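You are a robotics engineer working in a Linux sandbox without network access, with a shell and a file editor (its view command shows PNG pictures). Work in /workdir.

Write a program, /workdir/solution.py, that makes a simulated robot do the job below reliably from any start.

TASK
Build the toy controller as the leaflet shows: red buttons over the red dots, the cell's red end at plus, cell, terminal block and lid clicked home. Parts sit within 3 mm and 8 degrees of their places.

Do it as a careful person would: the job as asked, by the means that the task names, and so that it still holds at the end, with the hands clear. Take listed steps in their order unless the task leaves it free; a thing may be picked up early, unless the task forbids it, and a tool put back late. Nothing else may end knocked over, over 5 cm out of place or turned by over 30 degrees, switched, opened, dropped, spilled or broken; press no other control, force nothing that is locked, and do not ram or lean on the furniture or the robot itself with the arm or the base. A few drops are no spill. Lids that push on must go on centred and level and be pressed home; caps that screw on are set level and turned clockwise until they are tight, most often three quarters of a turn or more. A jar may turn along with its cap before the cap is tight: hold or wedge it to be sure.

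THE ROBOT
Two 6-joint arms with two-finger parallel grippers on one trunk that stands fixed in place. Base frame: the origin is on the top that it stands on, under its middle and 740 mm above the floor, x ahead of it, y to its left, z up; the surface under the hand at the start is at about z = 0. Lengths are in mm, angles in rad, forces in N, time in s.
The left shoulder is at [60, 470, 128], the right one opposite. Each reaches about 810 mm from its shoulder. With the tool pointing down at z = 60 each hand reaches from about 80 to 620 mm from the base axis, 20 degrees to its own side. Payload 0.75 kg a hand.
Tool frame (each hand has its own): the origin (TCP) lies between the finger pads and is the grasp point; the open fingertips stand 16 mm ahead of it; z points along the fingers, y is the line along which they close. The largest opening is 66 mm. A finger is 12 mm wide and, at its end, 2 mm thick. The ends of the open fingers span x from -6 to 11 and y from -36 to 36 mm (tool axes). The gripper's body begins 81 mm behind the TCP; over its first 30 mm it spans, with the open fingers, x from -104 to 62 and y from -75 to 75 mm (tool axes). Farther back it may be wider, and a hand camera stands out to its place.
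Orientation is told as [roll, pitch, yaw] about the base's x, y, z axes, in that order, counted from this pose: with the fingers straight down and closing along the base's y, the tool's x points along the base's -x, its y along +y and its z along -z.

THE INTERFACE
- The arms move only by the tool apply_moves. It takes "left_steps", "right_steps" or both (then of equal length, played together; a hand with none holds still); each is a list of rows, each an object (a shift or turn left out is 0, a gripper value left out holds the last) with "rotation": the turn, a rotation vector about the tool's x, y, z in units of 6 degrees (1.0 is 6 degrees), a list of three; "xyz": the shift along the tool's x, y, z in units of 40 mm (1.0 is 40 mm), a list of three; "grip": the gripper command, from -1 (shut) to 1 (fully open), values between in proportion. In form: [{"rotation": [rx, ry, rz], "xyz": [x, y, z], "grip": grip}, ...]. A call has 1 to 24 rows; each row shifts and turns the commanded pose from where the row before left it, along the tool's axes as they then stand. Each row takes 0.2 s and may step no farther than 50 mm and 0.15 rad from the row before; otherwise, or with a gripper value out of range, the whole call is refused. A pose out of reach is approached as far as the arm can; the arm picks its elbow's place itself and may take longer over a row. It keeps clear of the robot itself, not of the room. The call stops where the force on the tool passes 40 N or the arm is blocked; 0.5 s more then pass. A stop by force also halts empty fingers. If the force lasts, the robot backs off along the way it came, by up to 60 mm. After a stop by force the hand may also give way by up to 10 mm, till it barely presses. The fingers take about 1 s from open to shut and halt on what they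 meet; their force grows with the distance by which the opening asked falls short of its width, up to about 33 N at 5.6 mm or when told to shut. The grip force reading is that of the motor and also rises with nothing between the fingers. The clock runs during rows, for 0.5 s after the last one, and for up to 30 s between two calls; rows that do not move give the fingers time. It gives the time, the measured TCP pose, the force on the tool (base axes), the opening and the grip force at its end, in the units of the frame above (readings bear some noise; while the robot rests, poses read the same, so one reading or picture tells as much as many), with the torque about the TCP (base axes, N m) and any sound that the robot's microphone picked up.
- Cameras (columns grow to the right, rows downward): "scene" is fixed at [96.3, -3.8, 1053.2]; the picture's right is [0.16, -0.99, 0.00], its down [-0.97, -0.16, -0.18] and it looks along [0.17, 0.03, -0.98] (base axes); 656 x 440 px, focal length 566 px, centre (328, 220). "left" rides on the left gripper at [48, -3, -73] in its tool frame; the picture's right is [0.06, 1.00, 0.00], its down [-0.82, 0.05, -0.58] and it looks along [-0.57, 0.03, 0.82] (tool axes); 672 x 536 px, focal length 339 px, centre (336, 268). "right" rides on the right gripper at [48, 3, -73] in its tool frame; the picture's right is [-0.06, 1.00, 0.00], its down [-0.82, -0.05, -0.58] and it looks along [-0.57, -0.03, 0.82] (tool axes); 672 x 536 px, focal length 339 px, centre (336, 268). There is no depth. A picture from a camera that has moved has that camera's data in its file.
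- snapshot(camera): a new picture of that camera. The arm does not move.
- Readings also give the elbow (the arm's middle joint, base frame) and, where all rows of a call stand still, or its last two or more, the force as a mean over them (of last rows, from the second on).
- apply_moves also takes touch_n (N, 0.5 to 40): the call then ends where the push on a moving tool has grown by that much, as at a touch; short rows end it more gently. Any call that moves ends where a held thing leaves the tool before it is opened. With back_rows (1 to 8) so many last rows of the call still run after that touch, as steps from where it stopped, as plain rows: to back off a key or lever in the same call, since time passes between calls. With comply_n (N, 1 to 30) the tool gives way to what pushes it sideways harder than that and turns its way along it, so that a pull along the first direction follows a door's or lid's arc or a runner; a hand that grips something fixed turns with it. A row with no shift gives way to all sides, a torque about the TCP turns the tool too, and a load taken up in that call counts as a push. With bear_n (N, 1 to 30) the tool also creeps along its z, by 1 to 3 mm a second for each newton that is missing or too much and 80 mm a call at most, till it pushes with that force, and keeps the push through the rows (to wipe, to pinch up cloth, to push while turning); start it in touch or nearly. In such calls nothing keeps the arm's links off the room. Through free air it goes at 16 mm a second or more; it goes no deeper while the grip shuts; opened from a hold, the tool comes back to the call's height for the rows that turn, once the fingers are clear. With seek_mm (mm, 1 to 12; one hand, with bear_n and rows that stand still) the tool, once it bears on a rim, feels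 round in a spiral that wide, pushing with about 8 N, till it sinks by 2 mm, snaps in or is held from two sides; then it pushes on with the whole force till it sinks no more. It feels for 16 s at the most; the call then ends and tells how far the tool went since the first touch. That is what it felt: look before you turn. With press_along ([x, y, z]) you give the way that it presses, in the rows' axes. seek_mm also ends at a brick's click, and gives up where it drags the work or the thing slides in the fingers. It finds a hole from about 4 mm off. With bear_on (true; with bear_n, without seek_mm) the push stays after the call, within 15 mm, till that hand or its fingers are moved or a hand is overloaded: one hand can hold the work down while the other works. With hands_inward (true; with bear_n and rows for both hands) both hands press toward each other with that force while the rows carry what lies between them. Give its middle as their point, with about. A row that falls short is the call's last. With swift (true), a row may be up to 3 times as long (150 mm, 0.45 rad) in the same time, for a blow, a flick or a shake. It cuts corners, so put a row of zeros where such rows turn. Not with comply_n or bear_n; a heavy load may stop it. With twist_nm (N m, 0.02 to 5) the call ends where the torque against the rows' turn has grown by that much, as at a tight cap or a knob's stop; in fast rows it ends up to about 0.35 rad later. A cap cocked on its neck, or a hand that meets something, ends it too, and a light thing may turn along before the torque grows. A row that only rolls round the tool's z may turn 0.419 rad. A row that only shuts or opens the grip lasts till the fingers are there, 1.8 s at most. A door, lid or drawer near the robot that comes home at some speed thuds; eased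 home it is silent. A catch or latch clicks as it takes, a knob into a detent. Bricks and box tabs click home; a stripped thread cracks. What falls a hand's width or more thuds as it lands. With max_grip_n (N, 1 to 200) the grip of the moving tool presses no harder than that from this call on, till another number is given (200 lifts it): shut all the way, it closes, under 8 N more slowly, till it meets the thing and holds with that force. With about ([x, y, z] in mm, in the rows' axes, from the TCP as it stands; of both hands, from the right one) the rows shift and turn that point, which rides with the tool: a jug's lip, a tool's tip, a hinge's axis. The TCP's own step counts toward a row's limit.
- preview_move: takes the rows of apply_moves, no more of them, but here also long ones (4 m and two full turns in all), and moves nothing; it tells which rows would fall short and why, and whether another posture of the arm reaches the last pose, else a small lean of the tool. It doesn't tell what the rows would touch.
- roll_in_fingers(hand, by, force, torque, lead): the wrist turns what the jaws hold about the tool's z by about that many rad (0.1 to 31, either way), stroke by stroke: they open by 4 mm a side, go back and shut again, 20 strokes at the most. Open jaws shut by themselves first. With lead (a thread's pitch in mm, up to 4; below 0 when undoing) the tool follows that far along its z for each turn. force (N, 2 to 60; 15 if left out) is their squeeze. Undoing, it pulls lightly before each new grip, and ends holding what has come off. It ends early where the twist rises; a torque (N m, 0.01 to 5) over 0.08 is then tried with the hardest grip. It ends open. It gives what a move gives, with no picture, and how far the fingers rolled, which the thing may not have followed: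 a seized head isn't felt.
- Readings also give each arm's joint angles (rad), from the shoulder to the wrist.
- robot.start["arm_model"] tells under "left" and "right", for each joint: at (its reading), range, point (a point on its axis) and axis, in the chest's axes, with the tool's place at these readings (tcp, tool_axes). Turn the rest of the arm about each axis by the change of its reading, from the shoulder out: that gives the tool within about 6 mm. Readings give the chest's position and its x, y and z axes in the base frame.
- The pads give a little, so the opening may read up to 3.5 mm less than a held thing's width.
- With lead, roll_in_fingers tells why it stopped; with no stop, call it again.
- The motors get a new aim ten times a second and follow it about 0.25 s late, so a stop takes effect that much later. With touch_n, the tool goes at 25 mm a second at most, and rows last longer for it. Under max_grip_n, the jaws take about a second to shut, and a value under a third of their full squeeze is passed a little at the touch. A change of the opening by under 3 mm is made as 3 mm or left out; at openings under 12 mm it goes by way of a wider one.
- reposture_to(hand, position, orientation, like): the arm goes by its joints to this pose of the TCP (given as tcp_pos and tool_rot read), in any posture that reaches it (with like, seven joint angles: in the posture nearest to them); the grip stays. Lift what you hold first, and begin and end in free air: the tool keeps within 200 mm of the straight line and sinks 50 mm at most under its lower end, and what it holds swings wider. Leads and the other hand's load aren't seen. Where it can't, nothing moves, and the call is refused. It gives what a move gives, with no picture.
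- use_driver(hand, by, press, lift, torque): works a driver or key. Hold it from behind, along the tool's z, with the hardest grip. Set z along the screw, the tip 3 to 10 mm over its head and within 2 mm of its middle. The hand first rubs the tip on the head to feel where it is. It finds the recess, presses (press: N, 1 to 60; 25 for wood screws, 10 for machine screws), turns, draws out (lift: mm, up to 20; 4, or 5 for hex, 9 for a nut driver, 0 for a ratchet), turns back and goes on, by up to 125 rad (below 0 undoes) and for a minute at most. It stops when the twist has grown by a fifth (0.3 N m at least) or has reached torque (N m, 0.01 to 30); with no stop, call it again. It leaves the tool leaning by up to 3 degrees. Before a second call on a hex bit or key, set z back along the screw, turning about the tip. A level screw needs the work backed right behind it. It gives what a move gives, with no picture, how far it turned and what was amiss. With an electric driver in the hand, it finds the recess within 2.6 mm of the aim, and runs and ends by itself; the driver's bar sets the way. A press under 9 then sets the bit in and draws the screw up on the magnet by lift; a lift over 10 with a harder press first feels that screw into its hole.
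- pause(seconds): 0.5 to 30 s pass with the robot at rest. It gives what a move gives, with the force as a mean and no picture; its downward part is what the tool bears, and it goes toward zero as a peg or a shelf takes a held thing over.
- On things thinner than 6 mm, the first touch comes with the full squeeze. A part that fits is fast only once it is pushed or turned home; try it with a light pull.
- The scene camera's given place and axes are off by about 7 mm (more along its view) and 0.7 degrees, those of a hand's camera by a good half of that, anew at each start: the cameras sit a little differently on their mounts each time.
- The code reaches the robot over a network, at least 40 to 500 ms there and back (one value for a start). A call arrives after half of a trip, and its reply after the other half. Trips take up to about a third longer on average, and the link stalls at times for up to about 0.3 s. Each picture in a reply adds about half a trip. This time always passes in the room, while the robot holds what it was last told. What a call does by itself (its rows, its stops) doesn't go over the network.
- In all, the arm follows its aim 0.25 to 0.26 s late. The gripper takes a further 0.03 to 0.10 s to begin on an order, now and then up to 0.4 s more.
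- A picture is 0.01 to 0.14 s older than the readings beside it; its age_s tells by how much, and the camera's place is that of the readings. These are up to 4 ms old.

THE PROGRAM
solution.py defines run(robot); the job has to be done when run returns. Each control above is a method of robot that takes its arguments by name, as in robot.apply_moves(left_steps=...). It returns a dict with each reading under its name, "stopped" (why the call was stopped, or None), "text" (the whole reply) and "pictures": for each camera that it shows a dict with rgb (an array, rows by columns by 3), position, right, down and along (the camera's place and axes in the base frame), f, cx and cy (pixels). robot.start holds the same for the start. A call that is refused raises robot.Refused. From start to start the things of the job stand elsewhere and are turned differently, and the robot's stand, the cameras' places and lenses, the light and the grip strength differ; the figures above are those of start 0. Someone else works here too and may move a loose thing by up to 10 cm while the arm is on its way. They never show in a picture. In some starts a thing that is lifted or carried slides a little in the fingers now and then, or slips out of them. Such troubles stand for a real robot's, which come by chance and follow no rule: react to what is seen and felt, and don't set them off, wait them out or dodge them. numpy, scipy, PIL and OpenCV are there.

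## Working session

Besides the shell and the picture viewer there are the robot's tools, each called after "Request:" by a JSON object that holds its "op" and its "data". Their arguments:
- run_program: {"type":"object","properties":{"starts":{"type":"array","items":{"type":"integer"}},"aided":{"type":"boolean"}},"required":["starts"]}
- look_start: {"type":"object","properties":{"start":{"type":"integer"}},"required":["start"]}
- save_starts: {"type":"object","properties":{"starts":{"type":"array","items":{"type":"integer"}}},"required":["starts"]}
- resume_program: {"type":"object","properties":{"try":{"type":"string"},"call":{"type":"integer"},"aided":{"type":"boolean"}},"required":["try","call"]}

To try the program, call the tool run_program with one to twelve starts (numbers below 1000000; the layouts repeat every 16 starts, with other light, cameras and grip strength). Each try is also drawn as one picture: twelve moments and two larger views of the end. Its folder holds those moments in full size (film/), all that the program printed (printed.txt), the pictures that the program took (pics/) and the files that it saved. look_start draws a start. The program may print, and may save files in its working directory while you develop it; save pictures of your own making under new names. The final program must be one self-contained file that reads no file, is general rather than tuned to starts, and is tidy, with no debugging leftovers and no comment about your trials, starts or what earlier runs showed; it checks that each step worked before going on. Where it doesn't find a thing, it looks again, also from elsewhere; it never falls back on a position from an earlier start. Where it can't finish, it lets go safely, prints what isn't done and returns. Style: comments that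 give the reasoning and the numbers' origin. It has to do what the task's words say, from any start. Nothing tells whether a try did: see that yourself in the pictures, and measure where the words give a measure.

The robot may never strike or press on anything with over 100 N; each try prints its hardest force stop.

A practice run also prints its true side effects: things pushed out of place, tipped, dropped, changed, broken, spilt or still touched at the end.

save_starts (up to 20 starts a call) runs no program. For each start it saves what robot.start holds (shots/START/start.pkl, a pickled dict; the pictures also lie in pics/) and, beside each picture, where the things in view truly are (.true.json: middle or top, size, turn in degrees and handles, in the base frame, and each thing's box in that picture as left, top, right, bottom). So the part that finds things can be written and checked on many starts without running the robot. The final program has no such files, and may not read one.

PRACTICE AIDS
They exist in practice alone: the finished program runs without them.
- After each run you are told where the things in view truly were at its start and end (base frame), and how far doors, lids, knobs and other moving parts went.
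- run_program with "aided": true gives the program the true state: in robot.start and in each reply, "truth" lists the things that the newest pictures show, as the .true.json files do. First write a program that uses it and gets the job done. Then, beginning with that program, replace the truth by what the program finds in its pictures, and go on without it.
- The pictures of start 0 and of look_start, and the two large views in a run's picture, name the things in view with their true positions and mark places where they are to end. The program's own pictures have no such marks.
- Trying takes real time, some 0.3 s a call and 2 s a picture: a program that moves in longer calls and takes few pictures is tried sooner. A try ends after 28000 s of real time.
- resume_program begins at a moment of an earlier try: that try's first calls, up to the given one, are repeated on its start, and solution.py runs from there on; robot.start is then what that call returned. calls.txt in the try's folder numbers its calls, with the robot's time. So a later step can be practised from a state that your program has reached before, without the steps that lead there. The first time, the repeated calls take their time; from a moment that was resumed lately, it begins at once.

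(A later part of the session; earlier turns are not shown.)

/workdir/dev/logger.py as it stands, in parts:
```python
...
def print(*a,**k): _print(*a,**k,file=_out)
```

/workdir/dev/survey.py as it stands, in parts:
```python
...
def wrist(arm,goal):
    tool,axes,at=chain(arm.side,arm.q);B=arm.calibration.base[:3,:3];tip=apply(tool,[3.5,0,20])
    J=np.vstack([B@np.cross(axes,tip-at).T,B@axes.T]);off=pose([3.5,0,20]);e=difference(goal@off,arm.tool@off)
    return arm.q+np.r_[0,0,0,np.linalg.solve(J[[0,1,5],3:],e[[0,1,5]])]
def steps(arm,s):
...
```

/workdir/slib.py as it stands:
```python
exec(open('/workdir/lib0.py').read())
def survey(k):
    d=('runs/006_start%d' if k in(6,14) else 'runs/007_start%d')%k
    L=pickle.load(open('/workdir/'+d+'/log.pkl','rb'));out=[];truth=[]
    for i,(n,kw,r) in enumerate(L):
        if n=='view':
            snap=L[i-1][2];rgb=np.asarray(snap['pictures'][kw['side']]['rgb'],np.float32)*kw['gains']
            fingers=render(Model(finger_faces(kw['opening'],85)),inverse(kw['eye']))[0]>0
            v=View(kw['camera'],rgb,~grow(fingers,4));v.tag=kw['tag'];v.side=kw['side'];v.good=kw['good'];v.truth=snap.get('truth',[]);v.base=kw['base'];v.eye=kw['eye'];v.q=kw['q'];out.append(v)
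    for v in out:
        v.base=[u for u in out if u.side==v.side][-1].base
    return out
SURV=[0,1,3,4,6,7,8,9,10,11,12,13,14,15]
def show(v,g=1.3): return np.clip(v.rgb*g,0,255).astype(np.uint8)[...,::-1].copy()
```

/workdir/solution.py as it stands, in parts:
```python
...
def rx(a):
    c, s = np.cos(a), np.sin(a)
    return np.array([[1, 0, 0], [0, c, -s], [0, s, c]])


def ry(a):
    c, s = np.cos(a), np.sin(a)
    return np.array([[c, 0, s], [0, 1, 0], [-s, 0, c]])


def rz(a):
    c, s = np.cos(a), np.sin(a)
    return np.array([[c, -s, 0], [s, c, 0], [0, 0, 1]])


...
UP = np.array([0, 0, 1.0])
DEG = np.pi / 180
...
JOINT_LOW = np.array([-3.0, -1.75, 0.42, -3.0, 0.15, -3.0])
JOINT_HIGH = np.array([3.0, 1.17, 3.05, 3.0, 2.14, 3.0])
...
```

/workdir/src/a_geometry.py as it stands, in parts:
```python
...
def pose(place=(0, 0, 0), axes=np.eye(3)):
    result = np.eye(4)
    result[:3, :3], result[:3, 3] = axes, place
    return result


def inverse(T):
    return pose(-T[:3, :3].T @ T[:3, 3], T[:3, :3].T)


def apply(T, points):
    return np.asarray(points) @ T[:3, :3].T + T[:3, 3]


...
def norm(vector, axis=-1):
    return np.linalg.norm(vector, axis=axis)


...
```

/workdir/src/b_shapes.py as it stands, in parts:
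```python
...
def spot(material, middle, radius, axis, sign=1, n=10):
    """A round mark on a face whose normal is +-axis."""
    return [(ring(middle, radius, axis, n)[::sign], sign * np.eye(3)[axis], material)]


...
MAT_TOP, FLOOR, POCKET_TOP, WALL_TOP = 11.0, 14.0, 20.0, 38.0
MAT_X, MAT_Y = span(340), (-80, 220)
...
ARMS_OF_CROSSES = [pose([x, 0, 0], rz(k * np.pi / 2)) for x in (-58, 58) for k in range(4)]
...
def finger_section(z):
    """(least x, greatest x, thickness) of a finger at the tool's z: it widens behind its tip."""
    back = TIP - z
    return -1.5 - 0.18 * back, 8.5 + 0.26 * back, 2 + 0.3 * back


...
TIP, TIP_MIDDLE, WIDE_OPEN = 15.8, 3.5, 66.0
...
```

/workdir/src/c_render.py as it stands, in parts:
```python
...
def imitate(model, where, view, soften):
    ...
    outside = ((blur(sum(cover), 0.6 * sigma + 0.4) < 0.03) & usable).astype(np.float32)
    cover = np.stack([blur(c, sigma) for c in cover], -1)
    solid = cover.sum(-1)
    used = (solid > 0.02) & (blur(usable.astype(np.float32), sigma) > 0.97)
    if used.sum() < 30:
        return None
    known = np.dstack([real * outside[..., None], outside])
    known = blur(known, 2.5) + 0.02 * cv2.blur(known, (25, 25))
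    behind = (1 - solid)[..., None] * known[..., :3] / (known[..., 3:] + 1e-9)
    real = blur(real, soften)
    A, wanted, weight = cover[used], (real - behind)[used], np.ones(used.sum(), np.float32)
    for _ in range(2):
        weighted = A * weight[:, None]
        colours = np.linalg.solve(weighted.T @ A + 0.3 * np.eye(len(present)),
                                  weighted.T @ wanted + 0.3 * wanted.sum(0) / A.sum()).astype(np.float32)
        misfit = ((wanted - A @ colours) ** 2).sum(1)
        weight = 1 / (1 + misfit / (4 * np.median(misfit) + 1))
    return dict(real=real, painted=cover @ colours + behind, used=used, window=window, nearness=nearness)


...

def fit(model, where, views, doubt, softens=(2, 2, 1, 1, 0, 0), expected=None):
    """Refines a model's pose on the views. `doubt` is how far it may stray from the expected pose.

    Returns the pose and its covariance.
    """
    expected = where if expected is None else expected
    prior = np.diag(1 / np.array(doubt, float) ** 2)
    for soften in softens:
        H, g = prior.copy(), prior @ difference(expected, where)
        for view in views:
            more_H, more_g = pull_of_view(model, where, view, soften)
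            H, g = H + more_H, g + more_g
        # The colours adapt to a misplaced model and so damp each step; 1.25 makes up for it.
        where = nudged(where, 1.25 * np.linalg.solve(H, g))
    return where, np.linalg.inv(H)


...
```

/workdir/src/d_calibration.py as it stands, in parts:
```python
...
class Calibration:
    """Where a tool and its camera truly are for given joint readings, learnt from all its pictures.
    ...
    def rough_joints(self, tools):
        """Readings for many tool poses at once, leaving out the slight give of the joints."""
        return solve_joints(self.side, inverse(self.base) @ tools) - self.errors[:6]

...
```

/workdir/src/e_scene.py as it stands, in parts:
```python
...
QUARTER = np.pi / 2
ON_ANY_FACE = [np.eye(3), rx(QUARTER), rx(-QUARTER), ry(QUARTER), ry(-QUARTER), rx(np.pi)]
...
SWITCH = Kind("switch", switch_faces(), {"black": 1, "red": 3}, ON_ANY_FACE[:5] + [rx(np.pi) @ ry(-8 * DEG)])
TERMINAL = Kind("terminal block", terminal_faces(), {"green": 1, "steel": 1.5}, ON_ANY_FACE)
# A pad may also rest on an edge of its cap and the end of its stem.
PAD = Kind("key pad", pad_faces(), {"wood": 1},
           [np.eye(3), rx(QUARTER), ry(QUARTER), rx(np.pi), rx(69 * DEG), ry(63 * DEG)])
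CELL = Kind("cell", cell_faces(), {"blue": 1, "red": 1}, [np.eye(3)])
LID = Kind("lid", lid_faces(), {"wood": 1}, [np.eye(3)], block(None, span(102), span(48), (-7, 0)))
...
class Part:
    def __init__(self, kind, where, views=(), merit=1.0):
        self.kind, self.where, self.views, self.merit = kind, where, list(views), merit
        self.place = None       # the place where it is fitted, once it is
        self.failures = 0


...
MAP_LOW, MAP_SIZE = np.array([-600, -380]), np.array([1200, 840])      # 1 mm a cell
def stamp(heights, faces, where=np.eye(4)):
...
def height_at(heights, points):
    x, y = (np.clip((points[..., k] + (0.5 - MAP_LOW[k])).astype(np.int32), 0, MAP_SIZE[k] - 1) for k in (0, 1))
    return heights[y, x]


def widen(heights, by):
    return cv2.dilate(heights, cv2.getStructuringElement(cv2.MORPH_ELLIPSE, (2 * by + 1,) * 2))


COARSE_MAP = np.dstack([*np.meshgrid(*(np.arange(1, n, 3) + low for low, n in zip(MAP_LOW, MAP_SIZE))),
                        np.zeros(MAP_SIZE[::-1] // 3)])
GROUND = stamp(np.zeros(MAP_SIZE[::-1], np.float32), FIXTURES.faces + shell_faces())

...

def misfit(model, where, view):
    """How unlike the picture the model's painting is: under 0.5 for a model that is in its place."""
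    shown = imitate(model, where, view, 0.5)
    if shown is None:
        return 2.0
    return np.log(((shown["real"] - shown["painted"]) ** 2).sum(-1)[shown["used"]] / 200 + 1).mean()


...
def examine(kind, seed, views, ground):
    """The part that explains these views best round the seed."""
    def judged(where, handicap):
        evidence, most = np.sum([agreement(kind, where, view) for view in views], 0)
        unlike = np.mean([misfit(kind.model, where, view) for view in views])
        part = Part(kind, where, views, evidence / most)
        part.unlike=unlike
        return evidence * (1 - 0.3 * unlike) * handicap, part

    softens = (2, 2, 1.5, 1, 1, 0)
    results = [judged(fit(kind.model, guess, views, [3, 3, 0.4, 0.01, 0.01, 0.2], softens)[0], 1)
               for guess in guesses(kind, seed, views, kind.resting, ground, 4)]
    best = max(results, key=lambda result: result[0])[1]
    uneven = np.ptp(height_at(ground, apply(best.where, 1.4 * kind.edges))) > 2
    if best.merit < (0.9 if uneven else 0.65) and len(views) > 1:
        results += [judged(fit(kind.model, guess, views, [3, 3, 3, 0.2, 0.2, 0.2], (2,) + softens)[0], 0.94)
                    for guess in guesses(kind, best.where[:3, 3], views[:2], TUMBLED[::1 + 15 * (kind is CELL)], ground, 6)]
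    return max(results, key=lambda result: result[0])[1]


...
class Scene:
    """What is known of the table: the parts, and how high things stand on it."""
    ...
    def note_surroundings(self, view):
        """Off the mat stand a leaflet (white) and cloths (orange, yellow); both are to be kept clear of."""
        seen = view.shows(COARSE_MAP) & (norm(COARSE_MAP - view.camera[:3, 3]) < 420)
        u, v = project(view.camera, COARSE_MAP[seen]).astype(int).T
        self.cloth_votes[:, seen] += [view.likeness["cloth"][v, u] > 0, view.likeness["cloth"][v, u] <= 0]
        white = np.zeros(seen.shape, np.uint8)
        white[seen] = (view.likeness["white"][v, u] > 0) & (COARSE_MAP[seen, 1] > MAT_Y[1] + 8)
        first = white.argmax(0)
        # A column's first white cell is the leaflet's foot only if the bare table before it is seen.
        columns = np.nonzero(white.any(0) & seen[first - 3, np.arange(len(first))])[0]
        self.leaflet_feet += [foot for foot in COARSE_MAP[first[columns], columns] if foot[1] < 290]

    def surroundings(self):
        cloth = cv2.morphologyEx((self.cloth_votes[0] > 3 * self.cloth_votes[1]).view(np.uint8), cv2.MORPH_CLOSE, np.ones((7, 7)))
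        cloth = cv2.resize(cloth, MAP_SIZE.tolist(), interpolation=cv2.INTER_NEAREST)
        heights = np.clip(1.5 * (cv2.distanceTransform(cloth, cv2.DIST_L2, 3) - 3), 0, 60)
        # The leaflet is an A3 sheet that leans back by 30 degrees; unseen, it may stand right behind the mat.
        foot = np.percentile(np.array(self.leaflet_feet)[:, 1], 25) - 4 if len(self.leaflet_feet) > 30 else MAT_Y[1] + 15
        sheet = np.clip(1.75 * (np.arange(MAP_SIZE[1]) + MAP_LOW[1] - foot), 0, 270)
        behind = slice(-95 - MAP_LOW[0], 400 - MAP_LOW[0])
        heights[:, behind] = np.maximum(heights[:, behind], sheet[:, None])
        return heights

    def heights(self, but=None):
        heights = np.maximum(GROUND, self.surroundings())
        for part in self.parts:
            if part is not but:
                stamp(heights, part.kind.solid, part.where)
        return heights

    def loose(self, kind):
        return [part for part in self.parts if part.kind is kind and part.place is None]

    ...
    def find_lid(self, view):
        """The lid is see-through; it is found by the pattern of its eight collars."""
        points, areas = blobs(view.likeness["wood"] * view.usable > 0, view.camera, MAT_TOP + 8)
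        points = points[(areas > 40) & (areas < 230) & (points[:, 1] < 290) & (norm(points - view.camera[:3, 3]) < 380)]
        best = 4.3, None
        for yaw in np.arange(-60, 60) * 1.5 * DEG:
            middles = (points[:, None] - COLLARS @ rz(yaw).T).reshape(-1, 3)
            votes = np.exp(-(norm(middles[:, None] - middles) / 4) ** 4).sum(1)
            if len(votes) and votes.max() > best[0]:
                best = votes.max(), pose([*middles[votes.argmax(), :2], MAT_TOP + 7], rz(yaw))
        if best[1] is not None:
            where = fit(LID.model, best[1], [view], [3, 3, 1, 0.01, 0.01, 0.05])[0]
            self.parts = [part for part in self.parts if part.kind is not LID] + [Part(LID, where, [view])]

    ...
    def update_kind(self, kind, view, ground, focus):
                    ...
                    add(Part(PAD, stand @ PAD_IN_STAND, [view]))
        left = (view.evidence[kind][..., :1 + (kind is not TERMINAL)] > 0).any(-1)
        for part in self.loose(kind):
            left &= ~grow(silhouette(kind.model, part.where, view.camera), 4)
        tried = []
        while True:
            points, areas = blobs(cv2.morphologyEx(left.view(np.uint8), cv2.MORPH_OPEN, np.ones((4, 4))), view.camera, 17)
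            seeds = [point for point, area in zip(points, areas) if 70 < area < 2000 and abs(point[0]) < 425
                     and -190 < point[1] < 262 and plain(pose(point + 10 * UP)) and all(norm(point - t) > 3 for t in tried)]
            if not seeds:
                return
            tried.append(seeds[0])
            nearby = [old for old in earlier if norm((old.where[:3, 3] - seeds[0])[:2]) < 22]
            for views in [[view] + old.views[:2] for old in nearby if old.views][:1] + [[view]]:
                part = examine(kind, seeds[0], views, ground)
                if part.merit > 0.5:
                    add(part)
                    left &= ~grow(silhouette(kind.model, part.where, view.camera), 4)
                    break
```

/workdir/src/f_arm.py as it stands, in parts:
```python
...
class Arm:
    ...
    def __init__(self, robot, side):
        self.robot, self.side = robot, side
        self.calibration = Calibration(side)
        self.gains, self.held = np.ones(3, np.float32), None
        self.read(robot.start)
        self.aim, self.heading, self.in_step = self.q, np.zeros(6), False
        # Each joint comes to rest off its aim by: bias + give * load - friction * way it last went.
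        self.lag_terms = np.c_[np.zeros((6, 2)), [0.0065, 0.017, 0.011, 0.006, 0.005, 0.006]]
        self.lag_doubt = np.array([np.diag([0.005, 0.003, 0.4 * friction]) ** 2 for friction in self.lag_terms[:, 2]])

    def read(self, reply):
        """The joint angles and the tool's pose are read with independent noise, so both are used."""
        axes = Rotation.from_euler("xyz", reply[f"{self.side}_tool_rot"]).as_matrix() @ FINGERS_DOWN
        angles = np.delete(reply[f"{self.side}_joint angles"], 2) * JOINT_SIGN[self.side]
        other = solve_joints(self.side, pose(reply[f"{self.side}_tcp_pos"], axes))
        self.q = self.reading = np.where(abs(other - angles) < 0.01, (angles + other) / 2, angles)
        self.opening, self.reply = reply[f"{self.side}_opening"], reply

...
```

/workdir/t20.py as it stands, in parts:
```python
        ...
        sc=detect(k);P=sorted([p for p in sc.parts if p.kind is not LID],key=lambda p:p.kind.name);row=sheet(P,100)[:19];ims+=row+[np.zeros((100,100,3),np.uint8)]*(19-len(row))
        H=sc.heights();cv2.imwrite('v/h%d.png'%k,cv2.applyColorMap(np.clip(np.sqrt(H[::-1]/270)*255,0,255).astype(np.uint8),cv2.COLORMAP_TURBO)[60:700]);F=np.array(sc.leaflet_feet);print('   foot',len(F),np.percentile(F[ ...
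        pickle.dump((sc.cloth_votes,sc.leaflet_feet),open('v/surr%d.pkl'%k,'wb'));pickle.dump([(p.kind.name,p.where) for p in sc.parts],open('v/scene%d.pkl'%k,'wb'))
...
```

View /workdir/v/a.png

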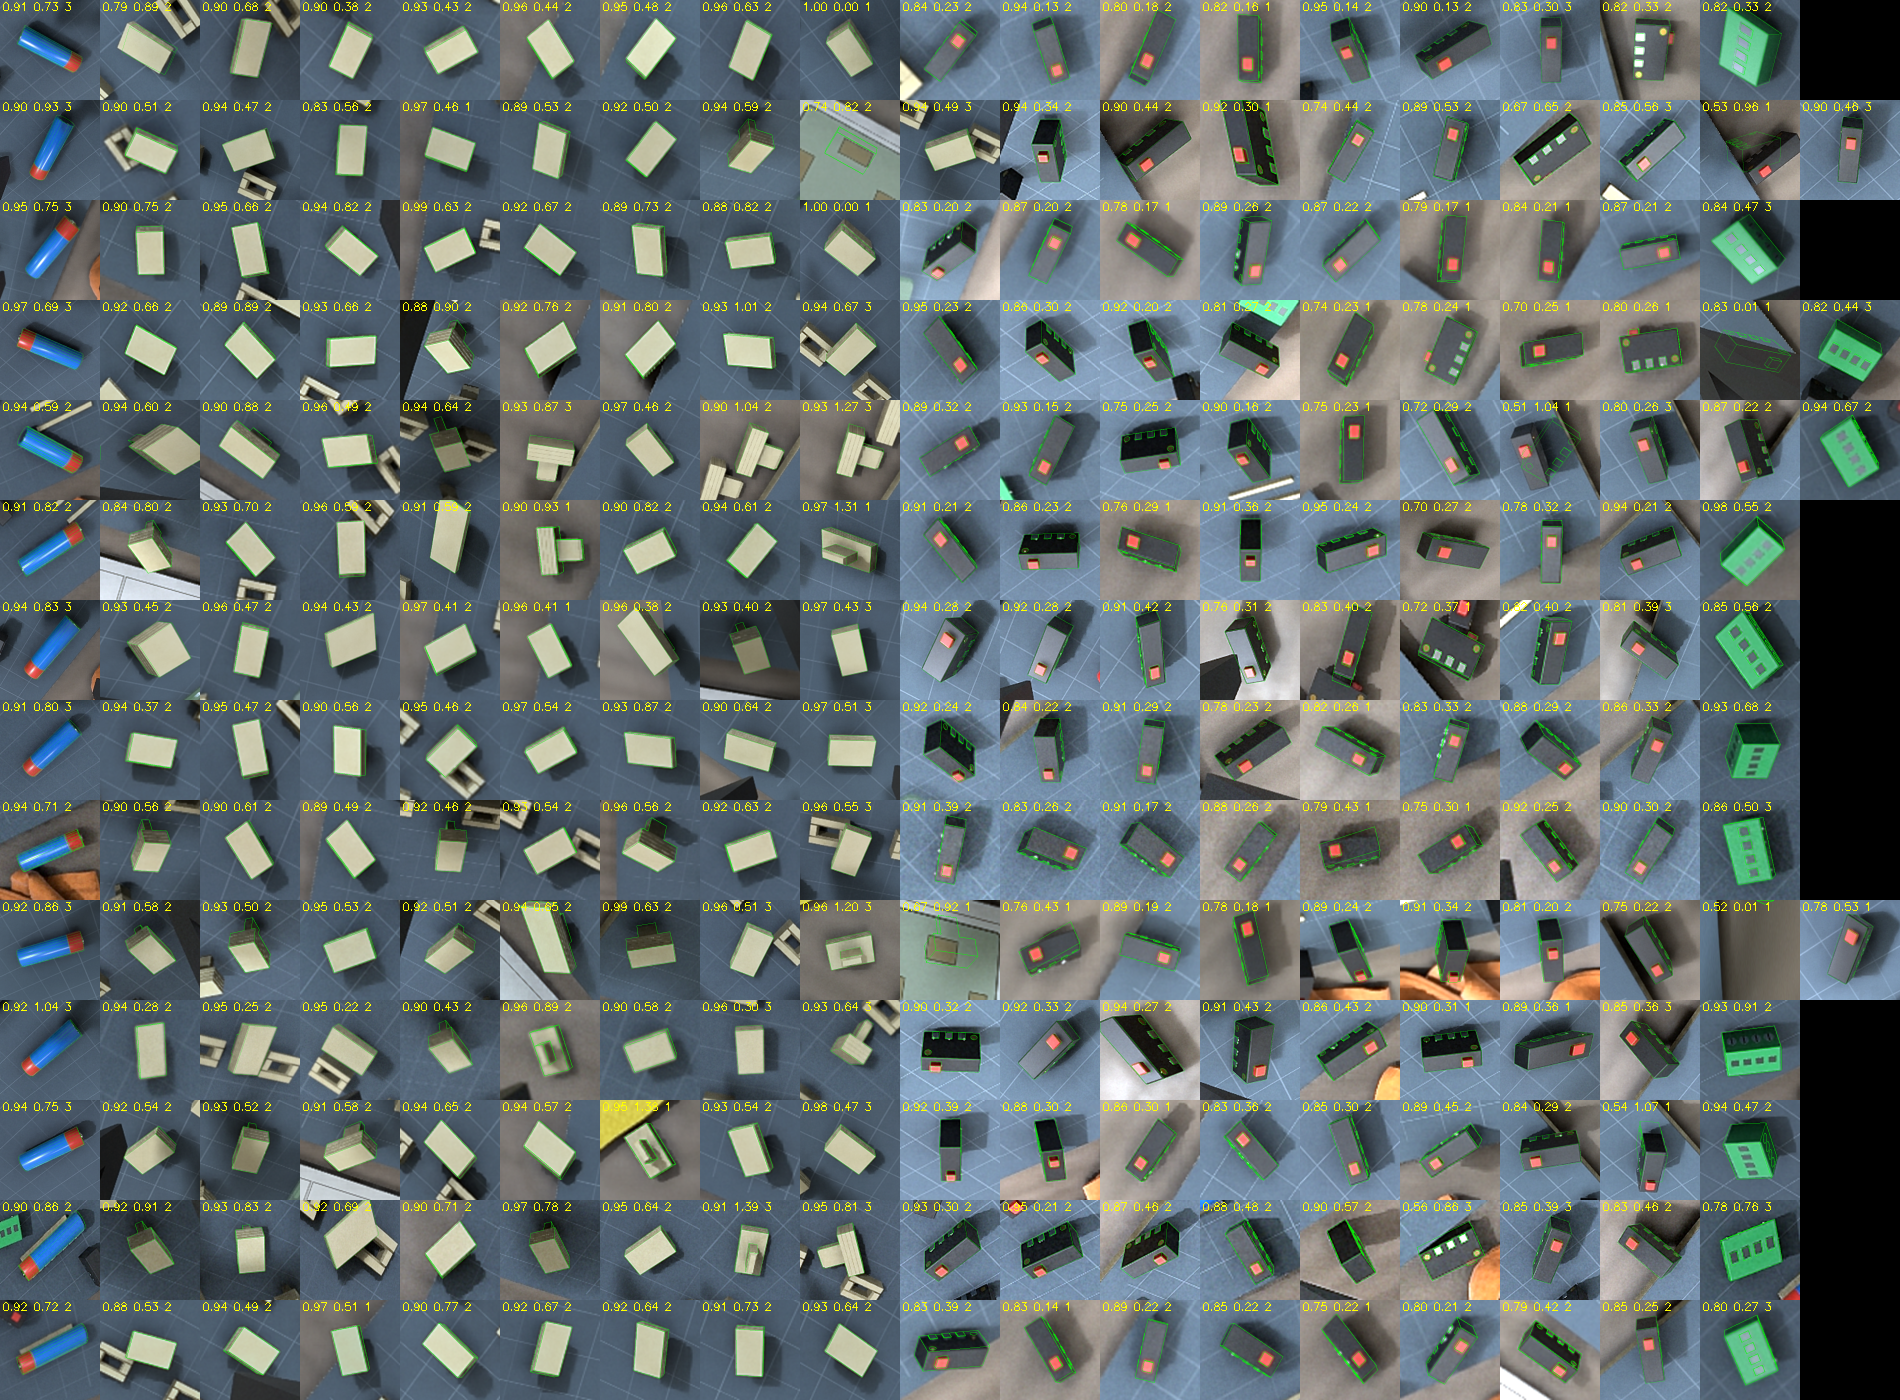

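```bash
cd /workdir && python3 - <<'EOF'
s=open('src/c_render.py').read()
s=s.replace('''def fit(model, where, views, doubt, softens=(2, 2, 1, 1, 0, 0), expected=None):
    """Refines a model's pose on the views. `doubt` is how far it may stray from the expected pose.

    Returns the pose and its covariance.
    """
    expected = where if expected is None else expected
    prior = np.diag(1 / np.array(doubt, float) ** 2)
''','''def fit(model, where, views, doubt, softens=(2, 2, 1, 1, 0, 0), axes=np.eye(3)):
    """Refines a model's pose on the views. `doubt` is how far it may shift and turn along these axes."""
    expected, both = where, np.kron(np.eye(2), axes)
    prior = both / np.array(doubt, float) ** 2 @ both.T
''')
s=s.replace("    return where, np.linalg.inv(H)\n","    return where\n")
s=s.replace('''    behind = (1 - solid)[..., None] * known[..., :3] / (known[..., 3:] + 1e-9)
''','''    background = known[..., :3] / (known[..., 3:] + 1e-9)
    behind = (1 - solid)[..., None] * background
''')
s=s.replace("return dict(real=real, painted=cover @ colours + behind, used=used, window=window, nearness=nearness)","return dict(real=real, painted=cover @ colours + behind, background=background, used=used, window=window,\n                nearness=nearness)")
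open('src/c_render.py','w').write(s)
s=open('src/e_scene.py').read()
s=s.replace("softens)[0], 1)","softens), 1)").replace("+ softens)[0], 0.94)","+ softens), 0.94)").replace("0.01, 0.01, 0.05])[0]","0.01, 0.01, 0.05])")
s=s.replace('''def misfit(model, where, view):
    """How unlike the picture the model's painting is: under 0.5 for a model that is in its place."""''','''def misfit(model, where, view, painting="painted"):
    """How unlike the picture the model's painting is (or the bare background, painted in its stead)."""''')
s=s.replace('''shown["real"] - shown["painted"]) ** 2).sum(-1)[shown["used"]] / 200''','''shown["real"] - shown[painting]) ** 2).sum(-1)[shown["used"]] / 200''')
s=s.replace("return evidence * (1 - 0.3 * unlike) * handicap, part","return evidence * np.exp(-0.5 * unlike) * handicap, part")
s=s.replace("                if part.merit > 0.5:\n","                stands_out = misfit(kind.model, part.where, view, \"background\") - misfit(kind.model, part.where, view)\n                if part.merit > 0.5 and stands_out > 0.3:\n")
s=s.replace("and -190 < point[1] < 262 and","and -190 < point[1] < self.far_edge(point[0]) and")
s=s.replace('''        foot = np.percentile(np.array(self.leaflet_feet)[:, 1], 25) - 4 if len(self.leaflet_feet) > 30 else MAT_Y[1] + 15
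        sheet = np.clip(1.75 * (np.arange(MAP_SIZE[1]) + MAP_LOW[1] - foot), 0, 270)
        behind = slice(-95 - MAP_LOW[0], 400 - MAP_LOW[0])''','''        sheet = np.clip(1.75 * (np.arange(MAP_SIZE[1]) + MAP_LOW[1] - self.far_edge(0)), 0, 270)
        behind = slice(*(LEAFLET_X - MAP_LOW[0]))''')
s=s.replace("        # The leaflet is an A3 sheet that leans back by 30 degrees; unseen, it may stand right behind the mat.\n","        # The leaflet is an A3 sheet that leans back by 30 degrees.\n")
s=s.replace('''    def surroundings(self):''','''    def far_edge(self, x):
        """Where the open table ends. Till the leaflet is seen, it may stand right behind the mat."""
        if not LEAFLET_X[0] < x < LEAFLET_X[1]:
            return MAT_Y[1] + 90
        return np.percentile(self.leaflet_feet, 25) - 7 if len(self.leaflet_feet) > 30 else MAT_Y[1] + 15

    def surroundings(self):''')
s=s.replace("self.leaflet_feet += [foot for foot in COARSE_MAP[first[columns], columns] if foot[1] < 290]","self.leaflet_feet += [y for x, y, _ in COARSE_MAP[first[columns], columns] if y < 300 and x < LEAFLET_X[1]]")
s=s.replace("GROUND = stamp(","LEAFLET_X = np.array([-90, 395])\nGROUND = stamp(")
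open('src/e_scene.py','w').write(s)

s=open('src/f_arm.py').read()
s=s.replace("np.c_[np.zeros((6, 2)), [0.0065, 0.017, 0.011, 0.006, 0.005, 0.006]]","np.c_[[0, 1, 1.5, 0, 0, 0], [0, 2.5, 2.4, 0, 2.3, 0], [5, 11, 8.8, 2.2, 3, 4.8]] / 1000")
s=s.replace("np.diag([0.005, 0.003, 0.4 * friction])","np.diag([0.003, 0.001, 0.3 * friction])")
open('src/f_arm.py','w').write(s)
s=open('t20.py').read()
s=s.replace("F=np.array(sc.leaflet_feet);print('   foot',len(F),np.percentile(F[:,1],[2,25,50,90]),np.percentile(F[:,0],[1,99]))","0")
open('t20.py','w').write(s)
EOF
cat > src/g_plan.py <<'EOF'


# ----------------------------------------------------------------------------- room for the hand

def finger_points():
    """Points on both fingers: their place with the jaws shut, and their share of the way out."""
    points = []
    for back in (0, 3, 7, 12, 18, 25, 33, 42, 52, 64, 78):
        x0, x1, thick = finger_section(TIP - back)
        for x, s in itertools.product(np.linspace(x0, x1, 4 if back < 20 else 3), (-1, 1)):
            points += [(x, s * thick, TIP - back, s, 1), (x, s * thick / 2, TIP - back, s, 0.5)]
            if back < 10:
                points.append((x, s * 1.5, TIP - back, s, 0))
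    return np.array(points, np.float32)


FINGER_POINTS = finger_points()
# The underside of the gripper's body with the camera, and its sides up toward the wrist.
BODY_POINTS = np.array(
    [(x, y, -81) for x in np.linspace(-104, 30, 9) for y in np.linspace(-75, 75, 9) if x > -50 or abs(y) < 60]
    + [(x, y, z) for x in (46, 62) for y in (-25, 0, 25) for z in (-78, -111)]
    + [(x, y, z) for x, y in ((-104, 0), (60, 0), (0, -75), (0, 75)) for z in (-111, -150)], np.float32)
GAP = 4.5       # between each open finger and the part; the hand arrives within about 2 mm


class Room:
    """Heights of all that the hand must keep clear of, widened for the fingers and for the body."""

    def __init__(self, heights, margin=1):
        self.heights, self.for_fingers, self.for_body = heights, widen(heights, margin), widen(heights, margin + 9)

    def over(self, tools, points, heights):
        placed = points @ tools[:, :3, :3].astype(np.float32).swapaxes(1, 2) + tools[:, None, :3, 3].astype(np.float32)
        return (placed[..., 2] - height_at(heights, placed)).min(1)

    def clearance(self, tools, widths, gap=GAP):
        """How far each tool pose may sink before it touches; the body is given 7 mm more."""
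        fingers = np.tile(FINGER_POINTS[:, :3], (len(tools), 1, 1))
        fingers[..., 1] += FINGER_POINTS[:, 3] * (np.reshape(widths, (-1, 1)) / 2 + gap * FINGER_POINTS[:, 4])
        return np.minimum(self.over(tools, fingers, self.for_fingers), self.over(tools, BODY_POINTS, self.for_body) - 7)


def strain(arm, tools):
    """A cost that grows toward the joints' limits, where the arm is least exact; infinite beyond."""
    q = arm.calibration.rough_joints(tools)
    spare = np.nan_to_num(np.minimum(q - JOINT_LOW, JOINT_HIGH - q), nan=-1)
    cost = np.exp(-abs(spare) / [0.1, 0.1, 0.2, 0.1, 0.05, 0.15]).sum(-1) + 2 * np.exp(-abs(spare[..., 4] + q[..., 4]) / 0.4)
    return np.where((spare > 0).all(-1), cost, np.inf)


def raised(tools, by):
    return tools + pose(by * UP) - np.eye(4)


# ----------------------------------------------------------------------------- grasps

class Grasps:
    """The ways to hold a kind of part: tool poses in the part's frame, with widths and costs."""

    def __init__(self, pairs):
        """Each pair of faces is (frame, width, half length, half height); the jaws close along its y."""
        rows = []
        for frame, width, half_x, half_z in pairs:
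            face = np.array([(x, 0, z) for x in np.arange(0.5 - half_x, half_x) for z in np.arange(0.5 - half_z, half_z)])
            slides = (0, -0.4 * half_x, 0.4 * half_x) if half_x > 10 else (0,)
            for angle, turn, depth, slide in itertools.product(np.arange(36) * 10 * DEG, (0, np.pi), (-1.5, 0, 1.5, 3, 4.5), slides):
                tool = pose([slide, 0, 0], ry(angle) @ rz(turn)) @ pose([-TIP_MIDDLE, 0, depth - TIP])
                x, _, z = apply(inverse(tool), face).T
                # The fingers must have a hold even if they come 1.5 mm short.
                held = (z < TIP - 1.5) & (x > finger_section(z)[0]) & (x < finger_section(z)[1])
                if held.sum() >= 15:
                    cost = 22 / held.sum() + 0.05 * abs(face[held, 0].mean()) + 0.03 * abs(slide) + 0.004 * width
                    rows.append((frame @ tool, width, cost))
        self.tools, self.widths, self.costs = (np.array(column) for column in zip(*rows))


ACROSS, LENGTHWISE, FROM_TOP = np.eye(4), pose(axes=rz(QUARTER)), pose(axes=rx(QUARTER))
# Round things touch the fingers along a line, taken as a strip 4 mm wide. No finger goes on a button.
GRASPS = {SWITCH: Grasps([(ACROSS, 9.7, 14, 8), (LENGTHWISE, 27.8, 5, 8)]),
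          TERMINAL: Grasps([(ACROSS, 10.8, 11, 7.5), (LENGTHWISE, 21.8, 5.5, 7.5), (FROM_TOP, 14.8, 11, 5.5)]),
          PAD: Grasps([(ACROSS, 13, 11, 4), (LENGTHWISE, 22, 6.5, 4)]),
          CELL: Grasps([(ACROSS, 14.1, 15, 2)]),
          LID: Grasps([(pose([0, 0, 7.25], rz(k * 15 * DEG)), 21.8, 2, 7) for k in range(12)])}
HOVER = 45.0
STOP_COST = 1.5
# How a part may be put down on the way, and the extra cost where it is apt to topple or roll.
PUT_DOWN = {SWITCH: zip(ON_ANY_FACE, (0, 0, 0, 1, 1)), TERMINAL: zip(ON_ANY_FACE, (0, 0, 0, 1, 1, 0)),
            PAD: [(rx(QUARTER), 0), (rx(-QUARTER), 0), (rx(np.pi), 0), (np.eye(3), 3)], CELL: [(np.eye(3), 3)], LID: []}
PUT_DOWN = {kind: list(ways) for kind, ways in PUT_DOWN.items()}


def grasp_costs(kind, poses, arms, room, tilt_weight):
    """cost[pose, arm, grasp] of having the hand on a part that lies at one of these poses."""
    grasps = GRASPS[kind]
    costs = np.full((len(poses), len(arms), len(grasps.tools)), np.inf)
    for row, where in zip(costs, poses):
        tools = where @ grasps.tools
        tilt = np.arccos(np.clip(-tools[:, 2, 2], -1, 1))
        few = np.nonzero((tilt < 56 * DEG) & (abs(tools[:, 2, 1]) < 0.65))[0]
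        reach = np.array([np.maximum(strain(arm, tools[few]), strain(arm, raised(tools[few], HOVER))) for arm in arms])
        reached = np.isfinite(reach).any(0)
        few, reach = few[reached], reach[:, reached]
        if len(few):
            clear = room.clearance(tools[few], grasps.widths[few])
            cost = tilt_weight * (tilt[few] / (40 * DEG)) ** 2 + 3 * np.exp(-np.maximum(clear, -5) / 1.2)
            row[:, few] = reach + np.where(clear > -1, cost + 2 * abs(tools[few, 2, 1]), np.inf)
    return costs


def free_spots(room, part):
    """Bare, level spots for putting a part down: some near it, some before the housing for both hands."""
    spots = [(x, -112) for x in range(-105, 106, 35)]
    spots += sorted(itertools.product((-300, -255, -210, -165, 160, 210, 260, 300), (-45, 20, 90, 130)),
                    key=lambda spot: norm(spot - (part.where[:2, 3] + [0, 30]) / 2))
    disc = np.array(list(itertools.product(range(-26, 27, 2), repeat=2)))
    disc = disc[norm(disc) < 27]
    level = [(*spot, height_at(room.heights, np.array(spot))) for spot in spots
             if np.ptp(height_at(room.heights, spot + disc)) < 0.5]
    return [spot for spot in level if spot[1] < MAT_Y[0]] + [spot for spot in level if spot[1] > MAT_Y[0]][:4]


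class Plan:
    """The next carry of a part: with which arm and grasp, and to which pose (a place's, or a stop's)."""

    def __init__(self, cost, part, arm, grasp, goal, place=None):
        self.cost, self.part, self.arm, self.goal, self.place = cost, part, arm, goal, place
        self.grasp, self.tool, self.width = grasp, GRASPS[part.kind].tools[grasp], GRASPS[part.kind].widths[grasp]


def plan_carry(part, places, arms, room, with_stops):
    """The cheapest way to any of the places: straight there, or by stops that turn the part or hand it over."""
    kind = part.kind
    goals = [(place, way) for place in places for way in place.ways]
    taking = grasp_costs(kind, [part.where], arms, room, 0.3)[0] + GRASPS[kind].costs + part.grudge(arms)
    fitting = grasp_costs(kind, [way for _, way in goals], arms, room, 1.2)
    onward, targets = fitting, goals
    if with_stops and PUT_DOWN[kind]:
        stops, extra = zip(*[(pose([x, y, z - (kind.edges @ rest[2]).min()], rz(k * 30 * DEG) @ rest), cost)
                             for x, y, z in free_spots(room, part) for rest, cost in PUT_DOWN[kind] for k in range(12)])
        at_stops = grasp_costs(kind, stops, arms, room, 0.3)
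        for _ in range(3):
            rest_of_way = (at_stops + GRASPS[kind].costs + onward.min(0)).min((1, 2)) + extra + STOP_COST
            onward = np.concatenate([fitting, at_stops + rest_of_way[:, None, None]])
        targets = goals + [(None, stop) for stop in stops]
    total = taking + onward
    target, arm, grasp = np.unravel_index(total.argmin(), total.shape)
    return Plan(total.min(), part, arms[arm], grasp, targets[target][1], targets[target][0])


# ----------------------------------------------------------------------------- the places

class Place:
    """Where a part belongs. Its underside meets the rim `depth` over its seat; it is let go `short` of it."""

    def __init__(self, name, kind, seat, depth, short=0.0, clicks=False):
        self.name, self.kind, self.seat, self.depth, self.short, self.clicks = name, kind, seat, depth, short, clicks
        self.turns = [np.eye(4)] + [pose(axes=rz(np.pi))] * (kind in (LID, PAD))
        self.ways = [raised(seat, short) @ turn for turn in self.turns]


LID_SEAT = pose([0, 0, WALL_TOP + 3])
BUTTON_TOP = FLOOR + 18.4
SIDES = ["left"] * 4 + ["right"] * 4
SWITCH_PLACES = [Place(f"{side} switch {k % 4 + 1}", SWITCH, arm @ pose([23, 0, FLOOR + 7.9]), POCKET_TOP - FLOOR)
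                 for k, (side, arm) in enumerate(zip(SIDES, ARMS_OF_CROSSES))]
PAD_PLACES = [Place(f"{side} key pad {k % 4 + 1}", PAD, arm @ pose([30, 0, BUTTON_TOP + 16], rz(QUARTER)), 10.8, 1.5)
              for k, (side, arm) in enumerate(zip(SIDES, ARMS_OF_CROSSES))]
# The leaflet's steps. The cell is let go early, since the fingers would meet the rails of its holder.
STEPS = [[Place("cell", CELL, pose([0, -24, FLOOR + 7]), 10.8, 4.0, clicks=True)],
         [Place("terminal block", TERMINAL, pose([0, 24, FLOOR + 7.4]), 5.0, clicks=True)],
         SWITCH_PLACES[:4], SWITCH_PLACES[4:], [Place("lid", LID, LID_SEAT, 4.0, clicks=True)],
         PAD_PLACES[:4], PAD_PLACES[4:]]
EOF
python3 - <<'EOF'
s=open('/workdir/src/e_scene.py').read()
s=s.replace('''        self.failures = 0
''','''        self.failures = []      # (arm, tool pose) of each attempt on it that failed

    def grudge(self, arms):
        """cost[arm, grasp] for being like a grasp that has failed on this part."""
        tools = self.where @ GRASPS[self.kind].tools
        cost = np.full((len(arms), len(tools)), 0.5 * len(self.failures))
        for arm, tool in self.failures:
            cost[arms.index(arm)] += 0.6 * (norm(tools[:, :3, :3] - tool[:3, :3], (1, 2)) < 0.4)
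        return cost
''')
open('/workdir/src/e_scene.py','w').write(s)
EOF
cat > t22.py <<'EOF'
exec(open('slib.py').read())
class FakeArm:
    def __init__(s,side,base): s.side=side;s.calibration=Calibration(side);s.calibration.base=base
KINDS={K.name:K for K in(CELL,TERMINAL,SWITCH,LID,PAD)}
def load(k):
    V=survey(k);arms=[FakeArm(h,[v for v in V if v.side==h][0].base) for h in('left','right')]
    sc=Scene();sc.parts=[Part(KINDS[n],w) for n,w in pickle.load(open('v/scene%d.pkl'%k,'rb'))];sc.cloth_votes,sc.leaflet_feet=pickle.load(open('v/surr%d.pkl'%k,'rb'))
    sc.leaflet_feet=[f[1] if np.ndim(f) else f for f in sc.leaflet_feet]
    return sc,arms
def tilt(T): return int(round(np.arccos(np.clip(-T[2,2],-1,1))/DEG))
def simulate(k):
    sc,arms=load(k);out=[];t0=time.process_time()
    for step in STEPS:
        places=list(step);kind=places[0].kind;n=0
        while places and n<14:
            n+=1;rooms={p:Room(sc.heights(p)) for p in sc.loose(kind)}
            plans=sorted([plan_carry(p,places,arms,rooms[p],False) for p in sc.loose(kind)],key=lambda p:p.cost);plan=plans[0]
            if plan.cost>2.8:
                cand=sorted(sc.loose(kind),key=lambda p:(grasp_costs(kind,[p.where],arms,rooms[p],.3)[0]+GRASPS[kind].costs).min()+3*(p.where[2,2]<.7)-2*getattr(p,'moved',0))
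                plan=min([plan,plan_carry(cand[0],places,arms,rooms[cand[0]],True)],key=lambda p:p.cost)
            if not np.isfinite(plan.cost): out.append('STUCK %s %s'%(kind.name,[p.where[:3,3].round().tolist() for p in sc.loose(kind)]));break
            out.append('%s%s:%s%d/%d%s=%.1f'%(kind.name[0],'' if plan.place else '~',plan.arm.side[0].upper(),tilt(plan.part.where@plan.tool),tilt(plan.goal@plan.tool),'w' if plan.width>20 else '',plan.cost))
            plan.part.where=plan.goal;plan.part.place=plan.place;plan.part.moved=1
            if plan.place: places.remove(plan.place)
    print(k,'yh %.0f'%inverse(arms[0].calibration.base)[1,3],' '.join(out),'%.0fs'%(time.process_time()-t0),flush=True)
if __name__=='__main__':
    for k in sys.argv[1:]: simulate(int(k))
EOF
export OMP_NUM_THREADS=1 OPENBLAS_NUM_THREADS=1; time python3 -c "
exec(open('lib0.py').read());print({k.name:len(g.tools) for k,g in GRASPS.items()},len(FINGER_POINTS),len(BODY_POINTS))"; (python3 t22.py 0 6 12 > v/a.txt & python3 t22.py 14 15 > v/b.txt; wait); cat v/a.txt v/b.txt
```

```text
{'switch': 1440, 'terminal block': 2520, 'key pad': 1368, 'cell': 912, 'lid': 3360} 176 93
0 yh 22 c:L1/0=1.5 t~:L41/50w=4.1 t:L0/0=0.7 s:L1/0=0.6 s:L0/0=0.6 s:L1/0=0.7 s:L0/0=0.7 s:L1/0=0.7 s:L1/0=0.8 s:L1/0=1.0 s~:L40/50w=4.4 s:R0/0=0.7 l:L0/0w=0.7 k:R10/10w=0.7 k:R9/10=0.7 k:R10/10=1.0 k:R20/20w=1.1 k:R1/0=0.5 k:R1/0=0.5 k:R0/0w=0.5 k:R0/0w=0.5 9s
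6 yh 7 c:L0/0=1.5 t~:L40/50w=4.2 t:L0/0=0.7 s:L1/0=0.6 s:L1/0=0.7 s:L0/0=0.7 s:L1/0=0.7 s:L2/0=0.8 s:L0/0=1.0 s:L34/0=2.1 s~:L11/10w=2.8 s:R0/0=0.6 l:L10/10w=0.9 k:R9/10w=0.7 k:R10/10=0.7 k:R10/10=1.0 k:R21/20w=1.1 k:R1/0=0.6 k~:R1/0w=5.4 k:R50/40w=3.0 k~:R1/0w=5.5 k:R50/40w=3.0 STUCK key pad [[354.0, -25.0, 6.0]] 18s
12 yh -84 c:L9/10=2.3 t~:L0/0=6.2 t~:L40/50w=4.1 t:R0/0=0.7 s:L0/0=0.7 s:L0/0=0.7 s:L1/0=0.8 s:L1/0=1.0 s:L20/20=1.9 s~:L1/0=2.5 s:R0/0=0.6 s~:L23/10=2.7 s:R0/0=0.6 s~:L1/0=2.6 s:R0/0=0.6 l:R0/0w=0.7 k:R1/0w=0.5 k:R2/0w=0.5 k:R2/0w=0.5 k:R0/0=0.5 k:R1/0=0.5 k:R0/0w=0.5 k:R40/20=1.3 k~:R0/0=10.5 k~:L40/50w=7.7 k:R50/40w=3.1 22s
14 yh -35 c:L1/0=2.0 t~:L0/0=6.2 t~:L40/50w=4.1 t:R0/0=0.7 s:L0/0=0.6 s:L0/0=0.6 s:L0/0=0.7 s:L1/0=0.7 s:L9/10=1.2 s:L8/20=2.0 s~:L20/20=6.8 s~:L50/40=3.5 s:R0/0=0.6 s~:L0/0w=7.4 s~:L40/50w=4.1 s:R0/0=0.6 l:R10/10w=0.8 k:R0/0w=0.5 k:R0/0=0.5 k:R1/0w=0.7 k:R10/10w=0.7 k:R0/0=0.5 k:R0/0=0.6 k~:R40/50w=8.3 k:R50/40w=3.2 STUCK key pad [[271.0, 38.0, 17.0]] 24s
15 yh -35 c:L0/0=2.0 t~:L1/0=6.2 t~:R40/50w=4.1 t:R0/0=0.7 s:L0/0=0.6 s:L1/0=0.6 s:L0/0=0.7 s:L0/0=0.8 s:L10/10=1.1 s:L20/20=2.0 s~:L9/10w=2.7 s:R0/0=0.6 s~:R20/20w=3.0 s:R0/0=0.6 l:R11/10w=0.8 k:R0/0w=0.5 k:R0/0=0.5 k:R0/0w=0.7 k:R10/10w=0.7 k:R0/0=0.5 k:R0/0=0.5 k:R0/0=0.5 k:R0/0=0.7 16s
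real	0m1.499s
user	0m1.158s
sys	0m0.141s
```

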